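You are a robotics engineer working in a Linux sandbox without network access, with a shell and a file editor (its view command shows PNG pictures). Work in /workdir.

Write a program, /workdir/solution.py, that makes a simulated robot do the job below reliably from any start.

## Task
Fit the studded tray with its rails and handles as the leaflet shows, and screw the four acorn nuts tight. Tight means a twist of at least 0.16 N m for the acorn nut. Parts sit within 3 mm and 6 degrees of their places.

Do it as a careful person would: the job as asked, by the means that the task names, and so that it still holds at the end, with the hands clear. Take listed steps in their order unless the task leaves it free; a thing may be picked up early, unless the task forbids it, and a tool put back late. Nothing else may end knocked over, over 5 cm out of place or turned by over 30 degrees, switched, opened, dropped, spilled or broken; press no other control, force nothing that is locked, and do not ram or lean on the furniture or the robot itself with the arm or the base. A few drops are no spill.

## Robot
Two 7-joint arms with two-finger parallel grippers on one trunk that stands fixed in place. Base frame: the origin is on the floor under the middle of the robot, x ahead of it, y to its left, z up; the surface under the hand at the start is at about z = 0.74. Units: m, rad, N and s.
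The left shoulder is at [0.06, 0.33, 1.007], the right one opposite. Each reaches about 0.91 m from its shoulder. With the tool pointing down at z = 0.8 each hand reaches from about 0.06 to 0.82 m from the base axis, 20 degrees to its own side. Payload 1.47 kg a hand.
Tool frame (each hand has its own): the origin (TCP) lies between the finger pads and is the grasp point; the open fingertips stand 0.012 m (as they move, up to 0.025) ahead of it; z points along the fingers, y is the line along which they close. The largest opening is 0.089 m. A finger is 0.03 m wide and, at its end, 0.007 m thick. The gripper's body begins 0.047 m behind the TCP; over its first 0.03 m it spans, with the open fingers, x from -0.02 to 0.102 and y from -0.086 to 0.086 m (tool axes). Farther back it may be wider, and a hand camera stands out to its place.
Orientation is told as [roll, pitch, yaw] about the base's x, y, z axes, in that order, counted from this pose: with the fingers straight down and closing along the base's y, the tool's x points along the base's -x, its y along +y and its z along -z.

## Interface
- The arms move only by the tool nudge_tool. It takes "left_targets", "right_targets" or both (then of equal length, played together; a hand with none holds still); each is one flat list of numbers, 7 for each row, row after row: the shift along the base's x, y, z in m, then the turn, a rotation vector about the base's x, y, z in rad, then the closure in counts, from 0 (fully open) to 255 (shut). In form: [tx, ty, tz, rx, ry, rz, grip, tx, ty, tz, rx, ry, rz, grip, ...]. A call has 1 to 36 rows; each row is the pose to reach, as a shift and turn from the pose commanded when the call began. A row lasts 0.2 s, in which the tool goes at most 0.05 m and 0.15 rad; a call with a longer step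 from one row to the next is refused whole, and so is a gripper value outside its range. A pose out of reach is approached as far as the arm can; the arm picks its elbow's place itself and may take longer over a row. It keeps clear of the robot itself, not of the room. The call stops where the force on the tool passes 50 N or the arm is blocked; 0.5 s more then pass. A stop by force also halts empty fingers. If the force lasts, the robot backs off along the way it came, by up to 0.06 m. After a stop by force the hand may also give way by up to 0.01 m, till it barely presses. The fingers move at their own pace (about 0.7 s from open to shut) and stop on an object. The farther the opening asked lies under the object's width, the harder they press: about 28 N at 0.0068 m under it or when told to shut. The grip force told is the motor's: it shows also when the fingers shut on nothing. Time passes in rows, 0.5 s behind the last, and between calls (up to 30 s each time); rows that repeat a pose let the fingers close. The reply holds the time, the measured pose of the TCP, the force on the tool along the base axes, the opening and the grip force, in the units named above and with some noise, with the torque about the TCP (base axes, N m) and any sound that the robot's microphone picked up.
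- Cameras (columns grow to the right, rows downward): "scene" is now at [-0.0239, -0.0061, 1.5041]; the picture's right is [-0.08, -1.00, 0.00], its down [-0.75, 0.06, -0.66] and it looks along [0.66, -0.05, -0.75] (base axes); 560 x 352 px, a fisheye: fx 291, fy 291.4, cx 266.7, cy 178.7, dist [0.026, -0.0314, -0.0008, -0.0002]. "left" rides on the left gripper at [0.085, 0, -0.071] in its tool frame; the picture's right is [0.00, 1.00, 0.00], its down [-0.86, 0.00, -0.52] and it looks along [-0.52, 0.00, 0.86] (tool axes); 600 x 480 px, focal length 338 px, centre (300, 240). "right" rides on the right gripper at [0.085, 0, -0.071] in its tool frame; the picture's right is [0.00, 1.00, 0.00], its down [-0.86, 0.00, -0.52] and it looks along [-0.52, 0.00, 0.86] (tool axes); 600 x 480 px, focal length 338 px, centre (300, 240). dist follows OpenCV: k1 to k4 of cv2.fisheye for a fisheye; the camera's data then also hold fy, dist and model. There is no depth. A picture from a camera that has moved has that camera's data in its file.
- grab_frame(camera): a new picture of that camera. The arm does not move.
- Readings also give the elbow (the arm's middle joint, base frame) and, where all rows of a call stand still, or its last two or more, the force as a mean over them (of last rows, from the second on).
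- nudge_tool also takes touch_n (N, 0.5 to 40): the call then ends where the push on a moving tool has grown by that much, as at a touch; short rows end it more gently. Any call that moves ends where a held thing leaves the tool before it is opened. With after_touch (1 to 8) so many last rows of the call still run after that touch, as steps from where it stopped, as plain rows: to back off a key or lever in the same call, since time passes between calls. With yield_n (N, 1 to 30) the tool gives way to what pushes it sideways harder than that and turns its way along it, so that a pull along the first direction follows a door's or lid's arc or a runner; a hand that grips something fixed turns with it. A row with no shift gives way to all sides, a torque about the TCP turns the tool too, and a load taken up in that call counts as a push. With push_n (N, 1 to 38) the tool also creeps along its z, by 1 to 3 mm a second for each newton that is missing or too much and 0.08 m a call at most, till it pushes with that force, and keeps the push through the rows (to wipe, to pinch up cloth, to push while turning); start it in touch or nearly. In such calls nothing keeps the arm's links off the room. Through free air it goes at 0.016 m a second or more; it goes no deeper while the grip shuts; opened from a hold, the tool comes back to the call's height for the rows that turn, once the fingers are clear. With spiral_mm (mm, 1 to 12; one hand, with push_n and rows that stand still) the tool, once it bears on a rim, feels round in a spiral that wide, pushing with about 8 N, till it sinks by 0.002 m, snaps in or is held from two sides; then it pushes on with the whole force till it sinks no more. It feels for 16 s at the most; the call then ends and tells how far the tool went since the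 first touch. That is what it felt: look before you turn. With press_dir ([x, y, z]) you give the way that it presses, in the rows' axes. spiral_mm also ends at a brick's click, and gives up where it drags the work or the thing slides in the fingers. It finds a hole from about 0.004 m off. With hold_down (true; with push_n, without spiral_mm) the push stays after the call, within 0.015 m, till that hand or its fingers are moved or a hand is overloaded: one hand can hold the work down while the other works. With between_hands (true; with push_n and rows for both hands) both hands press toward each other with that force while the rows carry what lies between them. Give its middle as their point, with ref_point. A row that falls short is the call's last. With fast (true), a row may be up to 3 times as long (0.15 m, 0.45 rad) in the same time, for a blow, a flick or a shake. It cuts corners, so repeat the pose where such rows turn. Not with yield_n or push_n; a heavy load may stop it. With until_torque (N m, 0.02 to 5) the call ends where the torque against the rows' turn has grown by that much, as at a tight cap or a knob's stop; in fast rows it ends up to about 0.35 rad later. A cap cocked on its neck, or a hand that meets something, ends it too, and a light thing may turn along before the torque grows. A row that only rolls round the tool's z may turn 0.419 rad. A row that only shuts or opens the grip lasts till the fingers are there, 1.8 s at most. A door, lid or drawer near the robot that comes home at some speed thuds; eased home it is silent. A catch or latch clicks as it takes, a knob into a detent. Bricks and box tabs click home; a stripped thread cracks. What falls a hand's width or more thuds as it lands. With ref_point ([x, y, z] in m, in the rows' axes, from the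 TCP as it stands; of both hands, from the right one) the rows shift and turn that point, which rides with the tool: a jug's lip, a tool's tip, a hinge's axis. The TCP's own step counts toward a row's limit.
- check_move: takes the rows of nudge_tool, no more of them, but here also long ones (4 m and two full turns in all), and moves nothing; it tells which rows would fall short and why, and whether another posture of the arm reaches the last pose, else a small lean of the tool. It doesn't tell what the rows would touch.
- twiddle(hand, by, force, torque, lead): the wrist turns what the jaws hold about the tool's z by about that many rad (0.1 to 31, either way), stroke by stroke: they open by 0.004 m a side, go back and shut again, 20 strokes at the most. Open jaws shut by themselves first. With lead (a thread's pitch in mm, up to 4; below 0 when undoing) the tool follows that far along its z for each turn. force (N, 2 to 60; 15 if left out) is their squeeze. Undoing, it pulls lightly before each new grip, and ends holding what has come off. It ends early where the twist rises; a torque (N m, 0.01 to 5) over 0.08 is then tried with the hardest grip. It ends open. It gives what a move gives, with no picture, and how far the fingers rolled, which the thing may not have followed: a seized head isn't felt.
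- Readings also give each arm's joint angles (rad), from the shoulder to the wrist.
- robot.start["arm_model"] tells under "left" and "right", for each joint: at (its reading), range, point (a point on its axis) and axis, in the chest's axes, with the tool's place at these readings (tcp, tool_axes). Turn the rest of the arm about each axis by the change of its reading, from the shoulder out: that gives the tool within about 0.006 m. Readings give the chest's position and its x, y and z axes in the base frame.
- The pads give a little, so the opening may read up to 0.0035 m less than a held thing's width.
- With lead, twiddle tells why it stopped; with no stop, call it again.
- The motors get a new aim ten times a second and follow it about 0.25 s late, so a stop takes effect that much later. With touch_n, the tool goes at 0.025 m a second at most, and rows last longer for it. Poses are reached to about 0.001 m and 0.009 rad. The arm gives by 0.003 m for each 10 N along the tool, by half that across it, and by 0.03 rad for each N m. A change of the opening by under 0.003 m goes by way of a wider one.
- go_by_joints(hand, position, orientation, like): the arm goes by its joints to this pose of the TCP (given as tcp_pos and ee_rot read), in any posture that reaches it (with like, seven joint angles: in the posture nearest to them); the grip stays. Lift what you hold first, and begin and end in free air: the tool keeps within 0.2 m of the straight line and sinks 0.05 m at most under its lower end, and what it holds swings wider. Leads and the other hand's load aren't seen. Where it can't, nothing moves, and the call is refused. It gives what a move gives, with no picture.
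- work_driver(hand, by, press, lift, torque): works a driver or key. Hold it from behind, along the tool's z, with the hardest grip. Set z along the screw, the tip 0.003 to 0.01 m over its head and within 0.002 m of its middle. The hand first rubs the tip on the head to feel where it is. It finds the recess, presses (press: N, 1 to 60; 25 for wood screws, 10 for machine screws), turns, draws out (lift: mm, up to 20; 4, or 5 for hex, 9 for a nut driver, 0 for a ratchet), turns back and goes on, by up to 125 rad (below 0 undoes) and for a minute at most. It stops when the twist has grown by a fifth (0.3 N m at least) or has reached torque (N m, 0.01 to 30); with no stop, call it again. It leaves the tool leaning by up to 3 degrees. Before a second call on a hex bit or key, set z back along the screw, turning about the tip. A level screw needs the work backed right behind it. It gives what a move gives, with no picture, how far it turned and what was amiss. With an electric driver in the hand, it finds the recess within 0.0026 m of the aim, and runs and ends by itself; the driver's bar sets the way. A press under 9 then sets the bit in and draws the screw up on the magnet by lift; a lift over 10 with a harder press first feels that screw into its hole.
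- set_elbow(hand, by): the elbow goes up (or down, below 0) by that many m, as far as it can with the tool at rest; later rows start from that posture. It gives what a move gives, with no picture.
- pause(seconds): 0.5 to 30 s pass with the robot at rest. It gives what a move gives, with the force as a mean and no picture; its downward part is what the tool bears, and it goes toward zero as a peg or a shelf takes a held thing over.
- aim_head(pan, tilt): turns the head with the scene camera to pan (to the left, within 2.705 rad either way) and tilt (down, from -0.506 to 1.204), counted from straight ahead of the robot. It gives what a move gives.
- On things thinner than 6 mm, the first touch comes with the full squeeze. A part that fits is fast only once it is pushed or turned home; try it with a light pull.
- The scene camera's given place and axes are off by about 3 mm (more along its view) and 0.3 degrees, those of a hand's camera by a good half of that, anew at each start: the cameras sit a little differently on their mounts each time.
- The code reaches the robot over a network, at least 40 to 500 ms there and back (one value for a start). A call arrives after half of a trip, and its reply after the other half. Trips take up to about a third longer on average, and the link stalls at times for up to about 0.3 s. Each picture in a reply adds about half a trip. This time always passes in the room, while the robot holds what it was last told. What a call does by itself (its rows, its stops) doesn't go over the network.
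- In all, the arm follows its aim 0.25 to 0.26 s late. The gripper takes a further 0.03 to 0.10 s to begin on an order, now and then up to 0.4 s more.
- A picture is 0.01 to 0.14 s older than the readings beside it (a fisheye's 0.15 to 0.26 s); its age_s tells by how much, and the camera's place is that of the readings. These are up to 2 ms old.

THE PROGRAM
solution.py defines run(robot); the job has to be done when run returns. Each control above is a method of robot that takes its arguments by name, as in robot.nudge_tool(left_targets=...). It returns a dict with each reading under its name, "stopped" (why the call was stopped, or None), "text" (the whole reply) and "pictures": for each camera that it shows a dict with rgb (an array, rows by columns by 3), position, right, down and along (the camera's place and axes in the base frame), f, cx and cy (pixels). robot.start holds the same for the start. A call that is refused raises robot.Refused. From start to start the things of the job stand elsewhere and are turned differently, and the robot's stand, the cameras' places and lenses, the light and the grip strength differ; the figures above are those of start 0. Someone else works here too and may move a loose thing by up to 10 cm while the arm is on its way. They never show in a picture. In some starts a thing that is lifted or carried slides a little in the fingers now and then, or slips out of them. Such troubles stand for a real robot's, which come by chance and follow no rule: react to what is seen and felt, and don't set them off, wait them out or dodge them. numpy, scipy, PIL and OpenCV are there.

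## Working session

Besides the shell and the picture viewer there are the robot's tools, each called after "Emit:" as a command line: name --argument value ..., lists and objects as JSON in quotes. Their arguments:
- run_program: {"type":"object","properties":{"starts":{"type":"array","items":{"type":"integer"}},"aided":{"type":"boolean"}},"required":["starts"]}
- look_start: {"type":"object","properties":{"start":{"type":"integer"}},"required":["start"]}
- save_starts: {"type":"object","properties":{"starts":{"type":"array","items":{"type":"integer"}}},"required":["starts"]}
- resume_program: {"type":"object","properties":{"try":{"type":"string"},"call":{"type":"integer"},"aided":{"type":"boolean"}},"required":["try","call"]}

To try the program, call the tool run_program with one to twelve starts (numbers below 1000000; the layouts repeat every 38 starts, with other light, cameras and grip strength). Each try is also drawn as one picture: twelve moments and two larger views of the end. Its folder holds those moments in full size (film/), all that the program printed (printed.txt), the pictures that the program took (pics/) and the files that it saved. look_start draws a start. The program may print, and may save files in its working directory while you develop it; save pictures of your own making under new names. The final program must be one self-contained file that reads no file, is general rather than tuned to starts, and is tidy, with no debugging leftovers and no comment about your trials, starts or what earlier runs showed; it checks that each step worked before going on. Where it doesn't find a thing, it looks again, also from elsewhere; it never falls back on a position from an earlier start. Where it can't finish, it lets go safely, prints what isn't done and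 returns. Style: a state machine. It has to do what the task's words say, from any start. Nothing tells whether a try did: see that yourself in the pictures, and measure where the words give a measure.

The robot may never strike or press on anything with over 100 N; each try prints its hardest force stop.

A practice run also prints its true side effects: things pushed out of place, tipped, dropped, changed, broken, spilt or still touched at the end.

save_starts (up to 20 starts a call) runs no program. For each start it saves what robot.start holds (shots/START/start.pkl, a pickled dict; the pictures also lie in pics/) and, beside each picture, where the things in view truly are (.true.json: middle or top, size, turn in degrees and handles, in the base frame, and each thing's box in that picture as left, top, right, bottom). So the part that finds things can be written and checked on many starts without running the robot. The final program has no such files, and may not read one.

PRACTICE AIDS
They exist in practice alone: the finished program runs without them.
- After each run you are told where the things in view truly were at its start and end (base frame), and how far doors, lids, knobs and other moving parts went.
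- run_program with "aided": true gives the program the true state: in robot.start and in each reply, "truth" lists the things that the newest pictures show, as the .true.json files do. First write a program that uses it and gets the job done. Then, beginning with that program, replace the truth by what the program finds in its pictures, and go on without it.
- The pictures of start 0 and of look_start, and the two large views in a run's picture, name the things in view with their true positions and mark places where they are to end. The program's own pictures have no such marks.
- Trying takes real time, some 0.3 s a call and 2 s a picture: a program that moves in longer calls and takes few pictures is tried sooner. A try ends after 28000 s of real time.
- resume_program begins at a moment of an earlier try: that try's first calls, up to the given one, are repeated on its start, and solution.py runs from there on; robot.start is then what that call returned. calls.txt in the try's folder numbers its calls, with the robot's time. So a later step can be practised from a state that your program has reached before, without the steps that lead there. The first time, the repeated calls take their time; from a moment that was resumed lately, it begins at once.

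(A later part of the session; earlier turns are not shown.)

```bash
cd /workdir; cat src/a_geometry.py; cat src/c_arm.py
```

```text
"""Fits the studded tray with balusters, rails and handles, and screws its four acorn nuts tight."""
import collections
import contextlib
import copy
import functools
import itertools

import cv2
import numpy as np
from scipy.optimize import least_squares
from scipy.spatial import ConvexHull
from scipy.spatial.transform import Rotation

MM = 0.001
UP = np.array([0.0, 0.0, 1.0])
LEVEL = [(1.0, 0.0, 0.0), (0.0, 1.0, 0.0)]
TOOL_DOWN = np.diag([-1.0, 1.0, -1.0])
TABLE, FELT, RACK, TRAY_FLOOR, STUD_TOP = 0.740, 0.752, 0.760, 0.763, 0.816
STUDS = np.array([[120, 72, 0], [120, -72, 0], [-120, -72, 0], [-120, 72, 0]]) * MM


class Trouble(Exception):
    """A step did not work out."""


# ---------------------------------------------------------------- geometry

def unit(v):
    v = np.asarray(v, float)
    return v / np.maximum(np.linalg.norm(v, axis=-1, keepdims=True), 1e-12)


def dot(a, b):
    return np.sum(a * b, axis=-1)


def square_to(v, axis):
    return unit(v - dot(v, axis)[..., None] * axis)


def angle_between(a, b):
    return np.arccos(np.clip(dot(a, b), -1, 1))


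def lean(a, b):
    """The shortest rotation from one direction to another."""
    return unit(np.cross(a, b)) * angle_between(a, b)


def heading(angle):
    return np.array([np.cos(angle), np.sin(angle), 0.0])


def azimuth(v):
    return np.arctan2(v[1], v[0])


def wrap(angle):
    return (angle + np.pi) % (2 * np.pi) - np.pi


def apart(a, b):
    return np.hypot(a[0] - b[0], a[1] - b[1])


def turn(vector):
    return cv2.Rodrigues(np.asarray(vector, float))[0]


def rotvec(matrix):
    return Rotation.from_matrix(matrix).as_rotvec()


def circle(count):
    return np.arange(count) * 2 * np.pi / count


def tool_axes(side, pitch=0.0):
    """Tool pointing down with its camera toward the azimuth side; a positive pitch raises the camera."""
    return turn(UP * (side + np.pi)) @ turn([0.0, pitch, 0.0]) @ TOOL_DOWN


# ---------------------------------------------------------------- shapes: lists of convex pieces, given in mm

def lathe(*profile, x=0.0):
    return np.array([[x + r * np.cos(a), r * np.sin(a), z] for z, r in profile for a in circle(20)]) * MM


def block(xs, ys, zs):
    return np.array(list(itertools.product(xs, ys, zs))) * MM


def rod(a, b, radius):
    along = unit(np.subtract(b, a))
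    across = unit(np.cross(along, [0.1, 0.2, 1.0]))
    return np.array([end + radius * turn(along * t) @ across for end in (a, b) for t in circle(12)]) * MM


def wire(path, radius):
    return [rod(a, b, radius) for a, b in zip(path, path[1:])]


def eyes(x):
    return [lathe((-4, 8.7), (4, 8.7), x=s * x) for s in (1, -1)]


def rounded(x, y, z, radius):
    centres = [(x - radius, y - radius), (radius - x, y - radius), (radius - x, radius - y), (x - radius, radius - y)]
    path = [[*centre, z] + radius * heading((k + t) * np.pi / 2) for k, centre in enumerate(centres) for t in (0, 0.5, 1)]
    return path + path[:1]


def gripper(gap):
    """The fingers with their links, then the body, its back box and the camera, in the tool frame."""
    y, tip = gap / MM / 2, np.interp(gap, [0.03, 0.06, 0.089], [25, 21, 12])
    pieces = []
    for s in (1, -1):
        finger = [(y, tip), (y + 7, tip), (y + 12, tip - 22), (y + 19, tip - 45), (y, tip - 50)]
        link = [(y + 19, tip - 45), (y + 52, tip - 72), (50, -80), (y, tip - 50)]
        pieces += [np.array([[x, s * a, b] for a, b in outline for x in (-half, half)]) * MM
                   for outline, half in ((finger, 15), (link, 10))]
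    body = np.vstack([block((-20, 20), (-52, 52), (-47,)), block((-40, 40), (-53, 53), (-150, -290))])
    return pieces + [body, block((-54, -20), (-20, 20), (-120, -85)), block((66, 102), (-22, 22), (-90, -55))]


OUTLINE = {
    'baluster': [lathe((-14, 9), (-11.5, 9), (-9.8, 6)), lathe((14, 9), (11.5, 9), (9.8, 6)),
                 lathe((-10, 6), (10, 6)), lathe((-7.5, 6), (-3.5, 8.2), (0, 8.75), (3.5, 8.2), (7.5, 6))],
    'nut': [lathe((-15, 7.5), (-10, 7.5)), lathe((-11, 7.5), (-9.5, 12), (2, 11.8), (6.5, 10), (11, 2.5)),
            lathe((10.5, 2.3), (12.7, 3.6), (15, 1.5))],
    'rail': eyes(120) + [block((-114, 114), (-5.7, 5.7), (-4, 4))],
    'handle': eyes(72) + [piece for s in (1, -1) for piece in
                          wire([(s * 66, 0, -1), (s * 52.5, 0, 1), (s * 45, 0, 18), (s * 37.5, 0, 34), (s * 28.5, 0, 38.3)], 3)],
    'barrel': [rod((-28, 0, 38.3), (28, 0, 38.3), 7.7)],
    'tumbler': [lathe((0, 18), (58, 24.5))],
    'rim': wire([23.3 * heading(a) + 57.5 * UP for a in np.linspace(0, 2 * np.pi, 13)], 1.5),
    'tray': [block((-133, 133), (-85, 85), (0,))],
    'board': [block((-176, 176), (-296, 296), (0,))],
}
BULK = {
    'handle': OUTLINE['barrel'],
    'tray': wire(rounded(135, 87, 3, 14), 2.5) + [lathe((53, 3)) + stud for stud in STUDS],
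    'board': [block((-180, 180), (-300, 300), (0,))] + [block((100, 180), (s * 79, s * 91), (8,)) for s in (1, -1)]
             + [lathe((9, 2.5)) + np.array([x, y, 0]) * MM for x in (-102, 42) for y in (-190, 190)],
}


class Thing:
    """A kind of thing at a pose; its outline is what shows in the colour it is found by."""

    def __init__(self, kind, p, R=np.eye(3)):
        self.kind, self.p, self.R = kind, np.array(p, float), R
        self.score = self.cover = 0.0

    def moved(self, shift=0.0, rotation=(0, 0, 0)):
        return Thing(self.kind, self.p + shift, turn(rotation) @ self.R)

    def outline(self):
        return [piece @ self.R.T + self.p for piece in OUTLINE[self.kind]]

    def solid(self):
        return self.outline() + [piece @ self.R.T + self.p for piece in BULK.get(self.kind, [])]

    def local(self, p):
        return (p - self.p) @ self.R

    def carried(self, p, R):
        """This thing, given in a frame, as seen from outside when that frame has the pose p, R."""
        return Thing(self.kind, p + R @ self.p, R @ self.R)

    def within(self, p, R):
        return Thing(self.kind, (self.p - p) @ R, R.T @ self.R)

    def frame_at(self, goal):
        """The pose of this thing's frame that brings the thing to the goal."""
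        R = goal.R @ self.R.T
        return goal.p - R @ self.p, R

    @property
    def foot(self):
        return min(piece[:, 2].min() for piece in self.solid())

    @property
    def tilt(self):
        return float(angle_between(self.R[:, 2], UP))

    def resting(self, level):
        return self.moved(UP * (level - self.foot))


SEATS = ([Thing('baluster', stud + 14 * MM * UP) for stud in STUDS]
         + [Thing('rail', np.array([0, y, 32]) * MM) for y in (72, -72)]
         + [Thing('handle', np.array([x, 0, 40]) * MM, turn(UP * np.pi / 2)) for x in (120, -120)]
         + [Thing('nut', stud + 59 * MM * UP, turn(UP * np.pi / 2)) for stud in STUDS])


# ---------------------------------------------------------------- the arms

class Link:
    """The robot with its latest readings."""

    def __init__(self, robot):
        self.robot, self.state = robot, robot.start

    def call(self, control, **arguments):
        try:
            reply = getattr(self.robot, control)(**arguments)
        except self.robot.Refused as refusal:
            raise Trouble(f'{control} was refused: {refusal}') from refusal
        if 'left_tcp_pos' in reply:
            self.state = reply
        trace(self, control, arguments, reply)  #DEV
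        return reply


class Arm:
    """One arm; its mount holds the corrections to its camera's place and axes and to its own place."""

    OPEN = 0.089
    UPPER, FORE, FORE_DIP, WRIST_OUT, WRIST_BACK = 0.2977, 0.351, 0.222, 0.076, 0.247

    def __init__(self, link, name):
        self.link, self.name, self.side = link, name, 1 if name == 'left' else -1
        self.shoulder = np.add(link.state['chest position'], link.state['arm_model'][name]['point'][0])
        self.mount, self.gap = np.zeros(9), self.OPEN

    def reading(self, key):
        return np.array(self.link.state[f'{self.name}_{key}'], float)

    @property
    def p(self):
        return self.reading('tcp_pos') + self.mount[6:]

    @property
    def R(self):
        return Rotation.from_euler('xyz', self.reading('ee_rot')).as_matrix() @ TOOL_DOWN

    @property
    def width(self):
        return float(self.reading('gripper_width'))

    @property
    def holding(self):
        return self.width > self.gap + 4 * MM

    def posture(self, p, R):
        """For tool poses, with the elbow up: the wrist's place, the bend and roll there, and the hand's twist."""
        x, z = R[..., 0], R[..., 2]
        out = unit((p - self.shoulder) * [1, 1, 0])
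        for _ in range(4):
            wrist = p - self.WRIST_BACK * z - self.WRIST_OUT * out
            along = unit(wrist - self.shoulder)
            stretch = np.clip(dot(wrist - self.shoulder, along), 0.1, self.UPPER + self.FORE - 1e-4)[..., None]
            dip = np.arccos((stretch ** 2 + self.FORE ** 2 - self.UPPER ** 2) / (2 * stretch * self.FORE)) + self.FORE_DIP
            fore = np.cos(dip) * along - np.sin(dip) * square_to(UP, along)
            out = square_to(fore, z)
        twist = np.arctan2(dot(np.cross(out, x), z), dot(out, x))
        return wrist, angle_between(fore, z), angle_between(out, square_to(UP, fore)), twist

    def ease(self, p, R):
        """How far inside its limits the arm is at tool poses: 1 is comfortable, below 0 out of reach."""
        wrist, bend, roll, twist = self.posture(p, R)
        stretch = np.linalg.norm(wrist - self.shoulder, axis=-1)
        margins = [(0.638 - stretch) / 0.05, (stretch - 0.2) / 0.05, (2.65 - abs(twist)) / 0.4, (bend - 0.2) / 0.5,
                   (2.3 - bend) / 0.3, (1.9 - roll) / 0.5, (wrist[..., 0] - 0.14) / 0.05, (wrist[..., 2] - 0.83) / 0.02,
                   (self.side * wrist[..., 1] + 0.2) / 0.05]
        return np.minimum(np.min(margins, axis=0), 1.0)

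    def route(self, *waypoints, step=0.04, swing=0.13):
        """Row poses through the waypoints; the hand turns the way round that keeps it off its stop."""
        p0, R0 = self.p, self.R
        joint = -self.side * self.reading('joint angles')[6]
        twist = joint + wrap(self.posture(p0, R0)[3] - joint)
        poses = []
        for p1, R1 in waypoints:
            tip = lean(R0[:, 2], R1[:, 2])
            roll = rotvec((turn(tip) @ R0).T @ R1)[2]
            goal = self.posture(p1, R1)[3]
            if apart(p0, p1) > 0.05 or abs(roll) > 0.5:
                roll += 2 * np.pi * np.round((goal - twist - roll) / (2 * np.pi))
                twist = goal
            count = int(max(np.linalg.norm(p1 - p0) / step, np.hypot(roll, np.linalg.norm(tip)) / swing)) + 1
            poses += [(p0 + s * (p1 - p0), turn(s * tip) @ R0 @ turn(s * roll * UP)) for s in np.arange(1, count + 1) / count]
            p0, R0 = p1, R1
        return poses

    def play(self, poses, gaps=None, **options):
        """One call of rows; returns why it stopped, if it did."""
        gaps = gaps or [self.gap] * len(poses)
        self.gap, p0, R0 = gaps[-1], self.p, self.R
        rows = [[*(p - p0), *rotvec(R @ R0.T), np.clip(255 * (1 - gap / self.OPEN), 0, 255)] for (p, R), gap in zip(poses, gaps)]
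        return self.link.call('nudge_tool', **{f'{self.name}_targets': np.ravel(rows).tolist()}, **options)['stopped']

    def follow(self, poses):
        for k in range(0, len(poses), 20):
            lead = self.route(poses[k], step=0.048, swing=0.145)
            stopped = 'it is far off its way' if len(lead) > 6 else self.play(lead + (poses + poses[-1:])[k + 1:k + 21])
            if stopped:
                raise Trouble(f'the {self.name} arm was stopped: {stopped}')
        if np.linalg.norm(self.p - poses[-1][0]) > 0.02:
            raise Trouble(f'the {self.name} arm fell short')

    def go(self, *waypoints):
        self.follow(self.route(*waypoints))

    def settle(self, p, R, within=0.7 * MM):
        for _ in range(4):
            slant = np.linalg.norm(rotvec(R @ self.R.T))
            if apart(self.p, p) < within and abs(self.p[2] - p[2]) < 3 * within and slant < 7 * within:
                return
            self.play(self.route((p, R)))
        if np.linalg.norm(self.p - p) > 3 * MM:
            raise Trouble(f'the {self.name} arm cannot hold its pose')

    def creep(self, p, R, force):
        """Goes straight to a pose, slowly; tells whether a touch ended the move."""
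        return bool(self.play(self.route((p, R), step=max(0.005, np.linalg.norm(p - self.p) / 35)), touch_n=force))

    def lower(self, z):
        return self.creep(np.append(self.p[:2], z), self.R, 2.5)

    def press(self, poses):
        """Presses lightly down while passing over the poses; returns how far the hand sank."""
        z = self.p[2]
        self.play([(np.append(p[:2], z), R) for p, R in poses], push_n=4, press_dir=[0, 0, -1])
        return z - self.p[2]

    def grip(self, gap):
        self.play([(self.p, self.R)], [gap])

    def look(self):
        view = View(self.link.call('grab_frame', camera=self.name)['pictures'][self.name], self)  #DEV
        view.truth, view.read = TRUTH[0], {k: v for k, v in self.link.state.items() if k.startswith(('left_', 'right_', 'clock'))}  #DEV
        return view  #DEV
        return View(self.link.call('grab_frame', camera=self.name)['pictures'][self.name], self)

    @property
    def parking(self):
        return np.array([0.46, 0.55 * self.side, 1.03]), tool_axes(0.3 * self.side)

    def raise_elbow(self):
        """Brings an elbow that has swung aside back up; an arm that has swung right over starts again from its parking pose."""
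        for _ in range(2):
            if abs(self.reading('joint angles')[2]) > 0.6:
                self.link.call('set_elbow', hand=self.name, by=0.2)
        joints = self.reading('joint angles')
        if abs(joints[2]) > 1.5 or abs(joints[4]) > 2.3 or joints[5] < 0:
            note('  UNTANGLE', joints)  #DEV
            p, R = self.parking
            self.play(self.route((np.append(self.p[:2], max(self.p[2], p[2])), self.R)))
            self.link.call('go_by_joints', hand=self.name, position=p.tolist(), like=[0, 0.2, 0, 1.7, 0, 1.4, 0],
                           orientation=Rotation.from_matrix(R @ TOOL_DOWN).as_euler('xyz').tolist())
```

```bash
cd /workdir; cat src/d_terrain.py src/e_planner.py src/dev.py tmp/x3.py
```

```text
# ---------------------------------------------------------------- keeping clear

def skin(pieces, spacing):
    """Points all over the surfaces of convex pieces."""
    points = []
    for piece in pieces:
        for corners in piece[ConvexHull(piece, qhull_options='QJ').simplices]:
            n = int(2 * np.linalg.norm(corners - np.roll(corners, 1, 0), axis=1).max() / spacing) + 1
            points.append(np.array([(i, j, n - i - j) for i in range(n + 1) for j in range(n + 1 - i)]) @ corners / n)
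    points = np.vstack(points)
    kept = np.unique(np.round(points / spacing), axis=0, return_index=True)[1]
    return np.vstack([points[kept], *pieces])


@functools.lru_cache
def gripper_skin(gap_mm):
    """Points on the corners of the fingers, all over them, and on the body."""
    pieces = gripper(gap_mm * MM)
    return np.vstack(pieces[:4]), skin(pieces[:4], 6 * MM), skin(pieces[4:], 18 * MM)


class Terrain:
    """The height of whatever stands on the table, as maps in which it is widened by three margins."""

    def __init__(self, clutter, things):
        heights = np.zeros(SPACE.size[::-1], np.float32)
        for piece in sorted((piece for thing in things for piece in thing.solid()), key=lambda piece: piece[:, 2].max()):
            fill(heights, [SPACE.cells(piece)], piece[:, 2].max())
        self.tight = np.maximum(cv2.dilate(heights, disc(3)), cv2.erode(clutter, disc(5)))
        self.roomy, self.wide = (cv2.dilate(np.maximum(heights, clutter), disc(size)) for size in (11, 21))

    def clearance(self, points, p, R, heights, floor=0.0):
        """How far each of the points that ride with the poses stays above a map, and above a floor."""
        placed = np.float32(points) @ np.float32(np.swapaxes(R, -1, -2)) + np.float32(p[..., None, :])
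        return placed[..., 2] - np.maximum(SPACE.lookup(heights, placed), floor)

    def crowding(self, p, R, gap):
        """How tight a spot the open hand is in: 0 with room all round, infinite where it would touch."""
        corners, fingers, body = gripper_skin(round(gap / MM))
        crowding = np.full(len(p), np.inf)
        clear = np.arange(len(p))
        for points, heights, margin in ((corners, self.tight, MM), (body, self.wide, 2 * MM), (fingers, self.tight, MM)):
            clear = clear[self.clearance(points, p[clear], R[clear], heights).min(axis=-1) > margin]
        crowding[clear] = 2 * np.cbrt(np.mean(self.clearance(fingers, p[clear], R[clear], self.roomy) < MM, axis=-1))
        crowding[clear] += np.clip(0.3 - 20 * self.clearance(body, p[clear], R[clear], self.wide).min(axis=-1), 0, 1)
        return crowding

    def headroom(self, p, R, gap, load=()):
        """How far a travelling hand with its load stays above all things, seen or not."""
        corners, fingers, body = gripper_skin(round(gap / MM))
        return self.clearance(np.vstack([corners, fingers[::4], body, *load]), p, R, self.wide, 0.805).min(axis=-1)

    def travel(self, arm, p, R, load=()):
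        """Takes the hand up, across by the lowest easy way, leaning or upright, and down to the pose."""
        if np.linalg.norm(p - arm.p) + np.linalg.norm(R - arm.R) < 0.03:
            return
        headroom = self.headroom(arm.p, arm.R, arm.gap, load)
        if headroom < 0:
            arm.go((arm.p + (0.015 - headroom) * UP, arm.R))
        arm.raise_elbow()
        direct = arm.route((p, R), step=0.01, swing=0.03)
        middle, slant = direct[len(direct) // 2]
        upright = arm.route((middle, turn(lean(slant[:, 2], -UP)) @ slant), (p, R), step=0.01, swing=0.03)
        ways = []
        for route, pull in itertools.product((direct, upright), (0, 0.05, 0.1, 0.2, -0.08)):
            places, axes = map(np.array, zip((arm.p, arm.R), *route))
            if len(places) > 12:
                places += pull * np.sin(np.linspace(0, np.pi, len(places)))[:, None] * unit((arm.shoulder - places) * [1, 1, 0])
            level = np.max(places[:, 2] - self.headroom(places, axes, arm.gap, load)) + 0.015
            places[:, 2] = np.maximum(places[:, 2], level)
            ease = np.minimum(arm.ease(places, axes), 0.4)
            ways.append((ease.min() + ease.mean() - 3 * level - abs(pull) - 0.003 * len(places), list(zip(places, axes))))
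        way = max(ways, key=lambda rated: rated[0])[1]
        rise = [way[0]] * 2 * bool(way[0][0][2] > arm.p[2] + 0.002)
        descent = [way[-1], (p, R)] * bool(way[-1][0][2] > p[2] + 0.002)
        arm.go(*rise, *way[:0:-4][::-1], *descent)

    def viewpoint(self, arm, target, distance, dislike):
        """An easy, near pose whose camera has the target in sight, or None.

        dislike rates the direction from the target to the camera, and the hand's twist, in rows of travel.
        """
        leans = [(0.0, 0.0)] + list(itertools.product((0.22, 0.44, 0.66, 0.85), circle(12)))
        tilts = np.array([turn(slant * heading(bearing + np.pi / 2)) for slant, bearing in leans])
        R = (tilts[:, None] @ np.array([tool_axes(side, 0.43) for side in circle(16)])).reshape(-1, 3, 3)
        back = np.repeat(tilts[..., 2], 16, axis=0)
        p = target + distance * back - R @ [0.085, 0, -0.071]
        ease, twist = arm.ease(p, R), arm.posture(p, R)[3]
        swing = np.hypot(twist - arm.posture(arm.p, arm.R)[3], angle_between(R[..., 2], arm.R[:, 2]))
        rows = np.maximum(np.linalg.norm(p - arm.p, axis=1) / 0.04, swing / 0.13)
        sight = target + np.linspace(0.025, 0.1, 30)[:, None, None] * back
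        hidden = np.any(sight[..., 2] < SPACE.lookup(self.roomy, sight), axis=0)
        cost = rows + dislike(back, twist) + 30 * hidden + 30 * np.maximum(0.6 - ease, 0)
        cost[(ease < 0.1) | (self.headroom(p, R, arm.gap) < 0.02)] = np.inf
        return (p[cost.argmin()], R[cost.argmin()]) if cost.min() < np.inf else None


# ---------------------------------------------------------------- choosing grips and places

Hold = collections.namedtuple('Hold', 'xs z half inset width rolls')
Grip = collections.namedtuple('Grip', 'held merit lean width')
Goal = collections.namedtuple('Goal', 'thing merit seat')
Plan = collections.namedtuple('Plan', 'merit arm gap grip source goal')

HOLDS = {'baluster': Hold((0,), 0, (0, 0, 12.7), 0.4, 17.5, (0,)),
         'rail': Hold((0, 30, 52), 0, (6, 0, 0), 1.5, 13, (0, 0.25, 0.35, 0.45)),
         'handle': Hold((0,), 38.3, (6, 0, 0), 3, 15.5, (0, 0.25, 0.5, 1.4, 1.6)),
         'nut': Hold((0,), -2.5, (0, 0, 5.5), 0.4, 25, (0,))}
TIGHT_SPOT_HOLDS = {'baluster': Hold((0,), 0, (6, 0, 0), 3, 28, (np.pi / 2,)),
                    'rail': Hold((0, 30, 52), 0, (6, 0, 0), 3, 8, (np.pi / 2,)),
                    'handle': Hold((74,), 0, (4, 0, 0), 3, 8, (np.pi / 2,)),
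                    'nut': Hold((0,), -1, (0, 0, 0), 3, 29, (0.4, 0.8, 1.2))}
SWING = 0.6


def either_way(values):
    return sorted({sign * value for value in values for sign in (1, -1)})


@functools.lru_cache
def grips(kind, hold):
    """The ways to have a part between the pads, each with the part's pose in the tool frame."""
    pitches = np.arange(-16, 17) * 0.15 if kind in SMALL else np.arange(-4, 5) * 0.2
    found = []
    for x, pitch, roll in itertools.product(either_way(hold.xs), pitches, either_way(hold.rolls)):
        R = (turn([roll, 0, 0]) @ turn([0, pitch, 0]) @ TOOL_DOWN).T
        for depth, offset in itertools.product((0.5, 2, 3.5, 5, 6.5, 8, 11), (0, 4, -4, 8, -8)):
            place = np.array([offset, 0, 25 - depth]) * MM
            contacts = place / MM + np.outer((-1, 0, 1), R @ hold.half)
            inset = np.median(np.minimum(25 - contacts[:, 2], 15 - abs(contacts[:, 0])))
            if inset > (3 if roll else hold.inset):
                merit = 0.2 * min(inset, 7 if kind == 'handle' else 5) - 0.02 * (abs(offset) + abs(x) + depth)
                held = Thing(kind, place - R @ [x, 0, hold.z] * MM, R)
                found.append(Grip(held, merit - 0.5 * np.hypot(pitch, roll), (pitch, roll), hold.width * MM))
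    return found


def fitting_grips(kind):
    """The grips to fit a part in: a rail flat on the pads, a nut nearly straight and with the fingertips above its foot."""
    if kind != 'nut':
        return [grip for grip in grips(kind, HOLDS[kind]) if kind != 'rail' or not grip.lean[1]]
    return [grip._replace(merit=-8 * abs(grip.lean[0])) for grip in grips(kind, HOLDS[kind])
            if abs(grip.lean[0]) < 0.35 and abs(grip.held.local(25 * MM * UP) + 3 * MM * UP).max() < MM]


def twins(thing, count=24):
    """The poses in which a thing looks the same."""
    spins = circle(count if thing.kind in SMALL else 2)
    return [Thing(thing.kind, thing.p, thing.R @ turn(UP * spin)) for spin in spins]


def sources(part):
    """The poses that a loose part may be taken to have; a baluster has no upper end."""
    return [Goal(Thing(part.kind, twin.p, twin.R @ turn([flip, 0, 0])), 0, None)
            for twin in twins(part) for flip in ((0, np.pi) if part.kind == 'baluster' else (0,))]


def seat_goals(tray, seats):
    """Poses on the studs; a baluster may be let go above its seat, a nut is rated in the middle of a stroke."""
    goals = []
    for seat in seats:
        thing = SEATS[seat].carried(tray.p, tray.R)
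        for lift in (0, 0.012, 0.025) if thing.kind == 'baluster' else (0,):
            goals += [Goal(twin, -30 * lift, seat) for twin in twins(thing.moved(UP * lift), 2 if thing.kind == 'nut' else 16)]
    return goals


def better_ways(part):
    """Rated ways to set a part down, none of them worse than how it lies; from a slight tilt it rights itself."""
    tilts = {'rail': {0: 0, 14: -0.3, 22: -0.4}, 'handle': {0: 0, 7: -1}}.get(part.kind, {0: 0, 12: -0.5, 22: -1.5})
    tilts.update({tilt: -3 - tilt / 50 for tilt in RESTS[part.kind][1:] if np.radians(tilt + 10) < part.tilt})
    return [(turn(np.radians([0, tilt, 0] if part.kind in SMALL else [tilt, 0, 0])), tilts[abs(tilt)]) for tilt in either_way(tilts)]


def rest_goals(kind, ways, terrain, board, arms):
    """Poses on free spots of the felt, the roomier and the better in reach of both arms the better."""
    grid = Grid(board.p, (0.2, 0.32), 4 * MM)
    points = grid.points() + FELT * UP
    free = np.all(np.abs(board.local(points)[..., :2]) < [0.2, 0.32], axis=-1) & (SPACE.lookup(terrain.tight, points) < FELT + MM)
    room = cv2.distanceTransform(np.uint8(free), cv2.DIST_L2, 5) * grid.cell
    shared = np.minimum(*(arm.ease(points + 0.08 * UP, tool_axes(0)) for arm in arms))
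    merit = 25 * np.minimum(room, 0.06) + np.clip(shared, -2, 0.6)
    merit[(room < 0.022) | np.any(np.abs(board.local(points)[..., :2]) > [0.155, 0.275], axis=-1)] = -np.inf
    shapes = [(Thing(kind, 0 * UP, turn(UP * yaw) @ R).resting(0), rating) for R, rating in ways for yaw in circle(12)]
    bodies = [np.vstack([np.linspace(piece[0], piece[-1], 12) for piece in shape.solid()] + shape.solid()) for shape, _ in shapes]
    goals = []
    while merit.max() > -np.inf and len(goals) < 6 * len(shapes):
        cell = np.unravel_index(merit.argmax(), merit.shape)
        goals += [Goal(shape.moved(points[cell]), merit[cell] + rating, None) for (shape, rating), body in zip(shapes, bodies)
                  if np.all(np.abs(SPACE.lookup(terrain.wide, body + points[cell]) - FELT) < MM)]
        merit[np.linalg.norm(points - points[cell], axis=-1) < 0.05] = -np.inf
    return goals


def best_goals(arm, terrain, gap, options, goals, luck):
    """For each grip the merit of the best goal that the hand can get to, and that goal."""
    merit = np.array([goal.merit for goal in goals]) + luck * np.random.rand(len(options), len(goals))
    R = np.array([goal.thing.R for goal in goals]) @ np.array([grip.held.R.T for grip in options])[:, None]
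    places = np.array([goal.thing.p for goal in goals]) + 0 * merit[..., None]
    p = places - dot(R, np.array([grip.held.p for grip in options])[:, None, None])
    live = R[..., 2, 2] < 0.1
    screwing = goals[0].thing.kind == 'nut' and goals[0].seat is not None
    ease = np.ones_like(merit)
    for swing, back in ((SWING, 0), (-SWING, 0), (SWING, 0.02)) if screwing else ((0, 0), (0, 0.02)):
        swung = turn(swing * UP)
        hand = places[live] + (p - places - back * R[..., 2])[live] @ swung.T + 2 * back * UP
        ease[live] = np.minimum(ease[live], arm.ease(hand, swung @ R[live]))
        live &= ease > 0
    merit = np.where(live, merit + np.minimum(ease, 0.7), -np.inf)
    best, chosen = np.full(len(options), -np.inf), np.zeros(len(options), int)
    while True:
        rows = np.flatnonzero(merit.max(axis=1) > best)
        if not len(rows):
            return best, [goals[k] for k in chosen]
        columns = merit[rows].argmax(axis=1)
        rated = merit[rows, columns] - terrain.crowding(p[rows, columns], R[rows, columns], gap)
        chosen[rows] = np.where(rated > best[rows], columns, chosen[rows])
        best[rows], merit[rows, columns] = np.maximum(best[rows], rated), -np.inf


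def plan_move(part, options, goals, arms, terrain, luck):
    """The best way for one of the arms, the first if it does as well, to take the part to one of the goals."""
    plans = []
    for spare in (8 * MM, 4 * MM):
        gap = options[0].width + spare
        for preference, arm in enumerate(arms if goals and not plans else ()):
            merits, starts = best_goals(arm, terrain, gap, options, sources(part), luck)
            picks = sorted(((merit + grip.merit - 0.2 * preference, grip, start.thing)
                            for merit, grip, start in zip(merits, options, starts) if merit > -np.inf), key=lambda pick: -pick[0])
            for k in range(0, len(picks), 60):
                if picks[k][0] + max(goal.merit for goal in goals) + 0.7 > max([plan.merit for plan in plans], default=-np.inf):
                    ends = zip(*best_goals(arm, terrain, gap, [grip for _, grip, _ in picks[k:k + 60]], goals, luck))
                    plans += [Plan(merit + more, arm, gap, grip, start, goal)
                              for (merit, grip, start), (more, goal) in zip(picks[k:], ends) if more > -np.inf]
    return max(plans, key=lambda plan: plan.merit, default=None)


def plan_step(part, seats, board, tray, arms, terrain, luck):
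    """A move to a seat; failing that, to a better way up or a better place; failing that, out of a tight spot."""
    kind, plan = part.kind, None
    plain = grips(kind, HOLDS[kind])
    if seats and (kind != 'nut' or part.tilt < 0.1):
        plan = plan_move(part, fitting_grips(kind), seat_goals(tray, seats), arms, terrain, luck)
    if not plan:
        plan = plan_move(part, plain, rest_goals(kind, better_ways(part), terrain, board, arms), arms, terrain, luck)
    for options in plain, grips(kind, TIGHT_SPOT_HOLDS[kind]):
        if not plan:
            goals = rest_goals(kind, [(source.thing.R, 0) for source in sources(part)], terrain, board, arms)
            plan = plan_move(part, options, goals, arms, terrain, luck)
    return plan


import pickle, time  #DEV
np.set_printoptions(precision=4, suppress=True, linewidth=200)  #DEV
LOG = open('log.txt', 'w')  #DEV
def note(*a): LOG.write(' '.join(('%.4f' % x) if isinstance(x, float) else str(x) for x in a) + '\n'); LOG.flush()  #DEV
COUNT = [0]; TRUTH = [[]]; KEPT = [0]  #DEV
NAMES = {'baluster': 'brass baluster', 'nut': 'acorn nut', 'rail': 'side rail', 'handle': 'arched handle', 'tray': 'studded tray'}  #DEV
def trace(link, control, arguments, reply):  #DEV
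    COUNT[0] += 1  #DEV
    if 'truth' in reply: TRUTH[0] = reply['truth']  #DEV
    extra = {a: b for a, b in reply.items() if not a.startswith(('left_', 'right_', 'chest', 'head', 'stops so far', 'stopped in', 'left joints', 'right joints')) and a not in ('text', 'clock', 'truth', 'pictures', 'stopped')}  #DEV
    if control == 'grab_frame': return  #DEV
    h = 'left' if 'left_targets' in arguments or arguments.get('hand') == 'left' else 'right'  #DEV
    if control == 'set_elbow': extra = {}  #DEV
    if extra or reply['stopped'] and not ('touch_n' in arguments or 'until_torque' in arguments):  #DEV
        note('   #%d' % COUNT[0], control[:5], reply['clock'], h[0], reply[h + '_tcp_pos'], 'F', reply[h + '_contact_force'], 'T', reply[h + '_wrist_torque'], 'w', reply[h + '_gripper_width'], (reply['stopped'] or '').replace('the force on the tool changed by as much as was asked', 'touch')[:70], ('EXTRA ' + str(extra)[:200]) if extra else '', reply[h + '_joint angles'] if extra else '')  #DEV
def pack(view, **more):  #DEV
    pic = dict(view.picture); pic['rgb'] = cv2.imencode('.jpg', pic['rgb'], [cv2.IMWRITE_JPEG_QUALITY, 98, cv2.IMWRITE_JPEG_SAMPLING_FACTOR, cv2.IMWRITE_JPEG_SAMPLING_FACTOR_444])[1]  #DEV
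    return dict(pic=pic, hand=view.arm.name, truth=view.truth, mount=view.arm.mount.copy(), read=view.read, **more)  #DEV
def keep(tag, views, **more):  #DEV
    KEPT[0] += 1; note('  kept %03d_%s' % (KEPT[0], tag), 'call', COUNT[0])  #DEV
    pickle.dump([pack(v, tag=tag, **more) for v in views], open('%03d_%s.pkl' % (KEPT[0], tag), 'wb'))  #DEV
def true_one(thing):  #DEV
    c = thing.p + thing.R[:, 2] * 0.021 * (thing.kind in ('handle', 'tray'))  #DEV
    T = [t for t in TRUTH[0] if t['name'] == NAMES[thing.kind]]  #DEV
    return c, min(T, key=lambda t: np.linalg.norm(c - t['centre']), default=None)  #DEV
def error(thing):  #DEV
    c, t = true_one(thing)  #DEV
    return 'err %.1f %.1f %.1f tilt %d' % (*((c - t['centre']) / MM), t['tilt']) if t else ''  #DEV
def log_held(job, view):  #DEV
    arm = job.arm; thing = job.held.carried(arm.p, arm.R); m = Match([view], thing, 0.015)  #DEV
    across = unit(np.cross(arm.R[:, 1], m.ray)); fit = m.fit(thing, [across, arm.R[:, 1]], [], (2, 1, 0.5, 0.25)); c, t = true_one(thing)  #DEV
    note('  held %.2f %.2f' % (thing.cover, fit.cover), 'fit', (fit.p - thing.p) @ arm.R / MM, 'true', ((t['centre'] - c) @ arm.R / MM, t['tilt']) if t else '', arm.width, arm.reading('contact_force'), arm.reading('joint angles'))  #DEV
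def dump(job):  #DEV
    flat = lambda t: t and (t.kind, t.p, t.R, t.cover)  #DEV
    STATES.append(dict(call=COUNT[0], board=flat(job.board), tray=flat(job.tray), loose=[flat(t) for t in job.loose], filled=set(job.filled), slack=set(job.slack), unchecked=set(job.unchecked), stale=job.stale, clock=job.link.state['clock'], arms=[(a.name, a.mount.copy()) for a in job.arms]))  #DEV
    pickle.dump((STATES, cv2.imencode('.png', np.uint8(np.clip((job.clutter - TABLE) * 500 + 0.5, 0, 255)))[1]), open('states.pkl', 'wb'))  #DEV
STATES = []  #DEV
def log_confirm(job, views, seat, part):  #DEV
    empty = [Match(views, t, 0.015).rate(t).cover for t in job.seated([k for k, x in enumerate(SEATS) if x.kind == part.kind and k not in job.filled])]  #DEV
    note('  confirm', part.kind, seat, '%.2f' % part.cover, error(part), 'empty', np.round(empty, 2))  #DEV
    keep('confirm', views, part=(part.kind, part.p, part.R))  #DEV
def overtighten(job, arc, swing): pass  #DEV
def overtighten(job, arc, swing):
    arm = job.arm; shut = arm.gap
    def show(tag): note('  OVER', tag, '%.2f' % swing(arm.R), arm.reading('wrist_torque'), arm.width, job.link.state['stopped'])
    if len(job.filled) < 12 or round(job.tray.p[1] * 100) % 2: return
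    for k in range(3):
        arm.play([(arm.p, arm.R)] + arc(arm.p, arm.R, SWING, 3), [NUT_GAP] * 4, fast=True)
        arm.grip(0); show('gripped')
        for j in range(8):
            arm.play(arc(arm.p, arm.R, swing(arm.R) - 0.13, 1) * 3); show(j)
```

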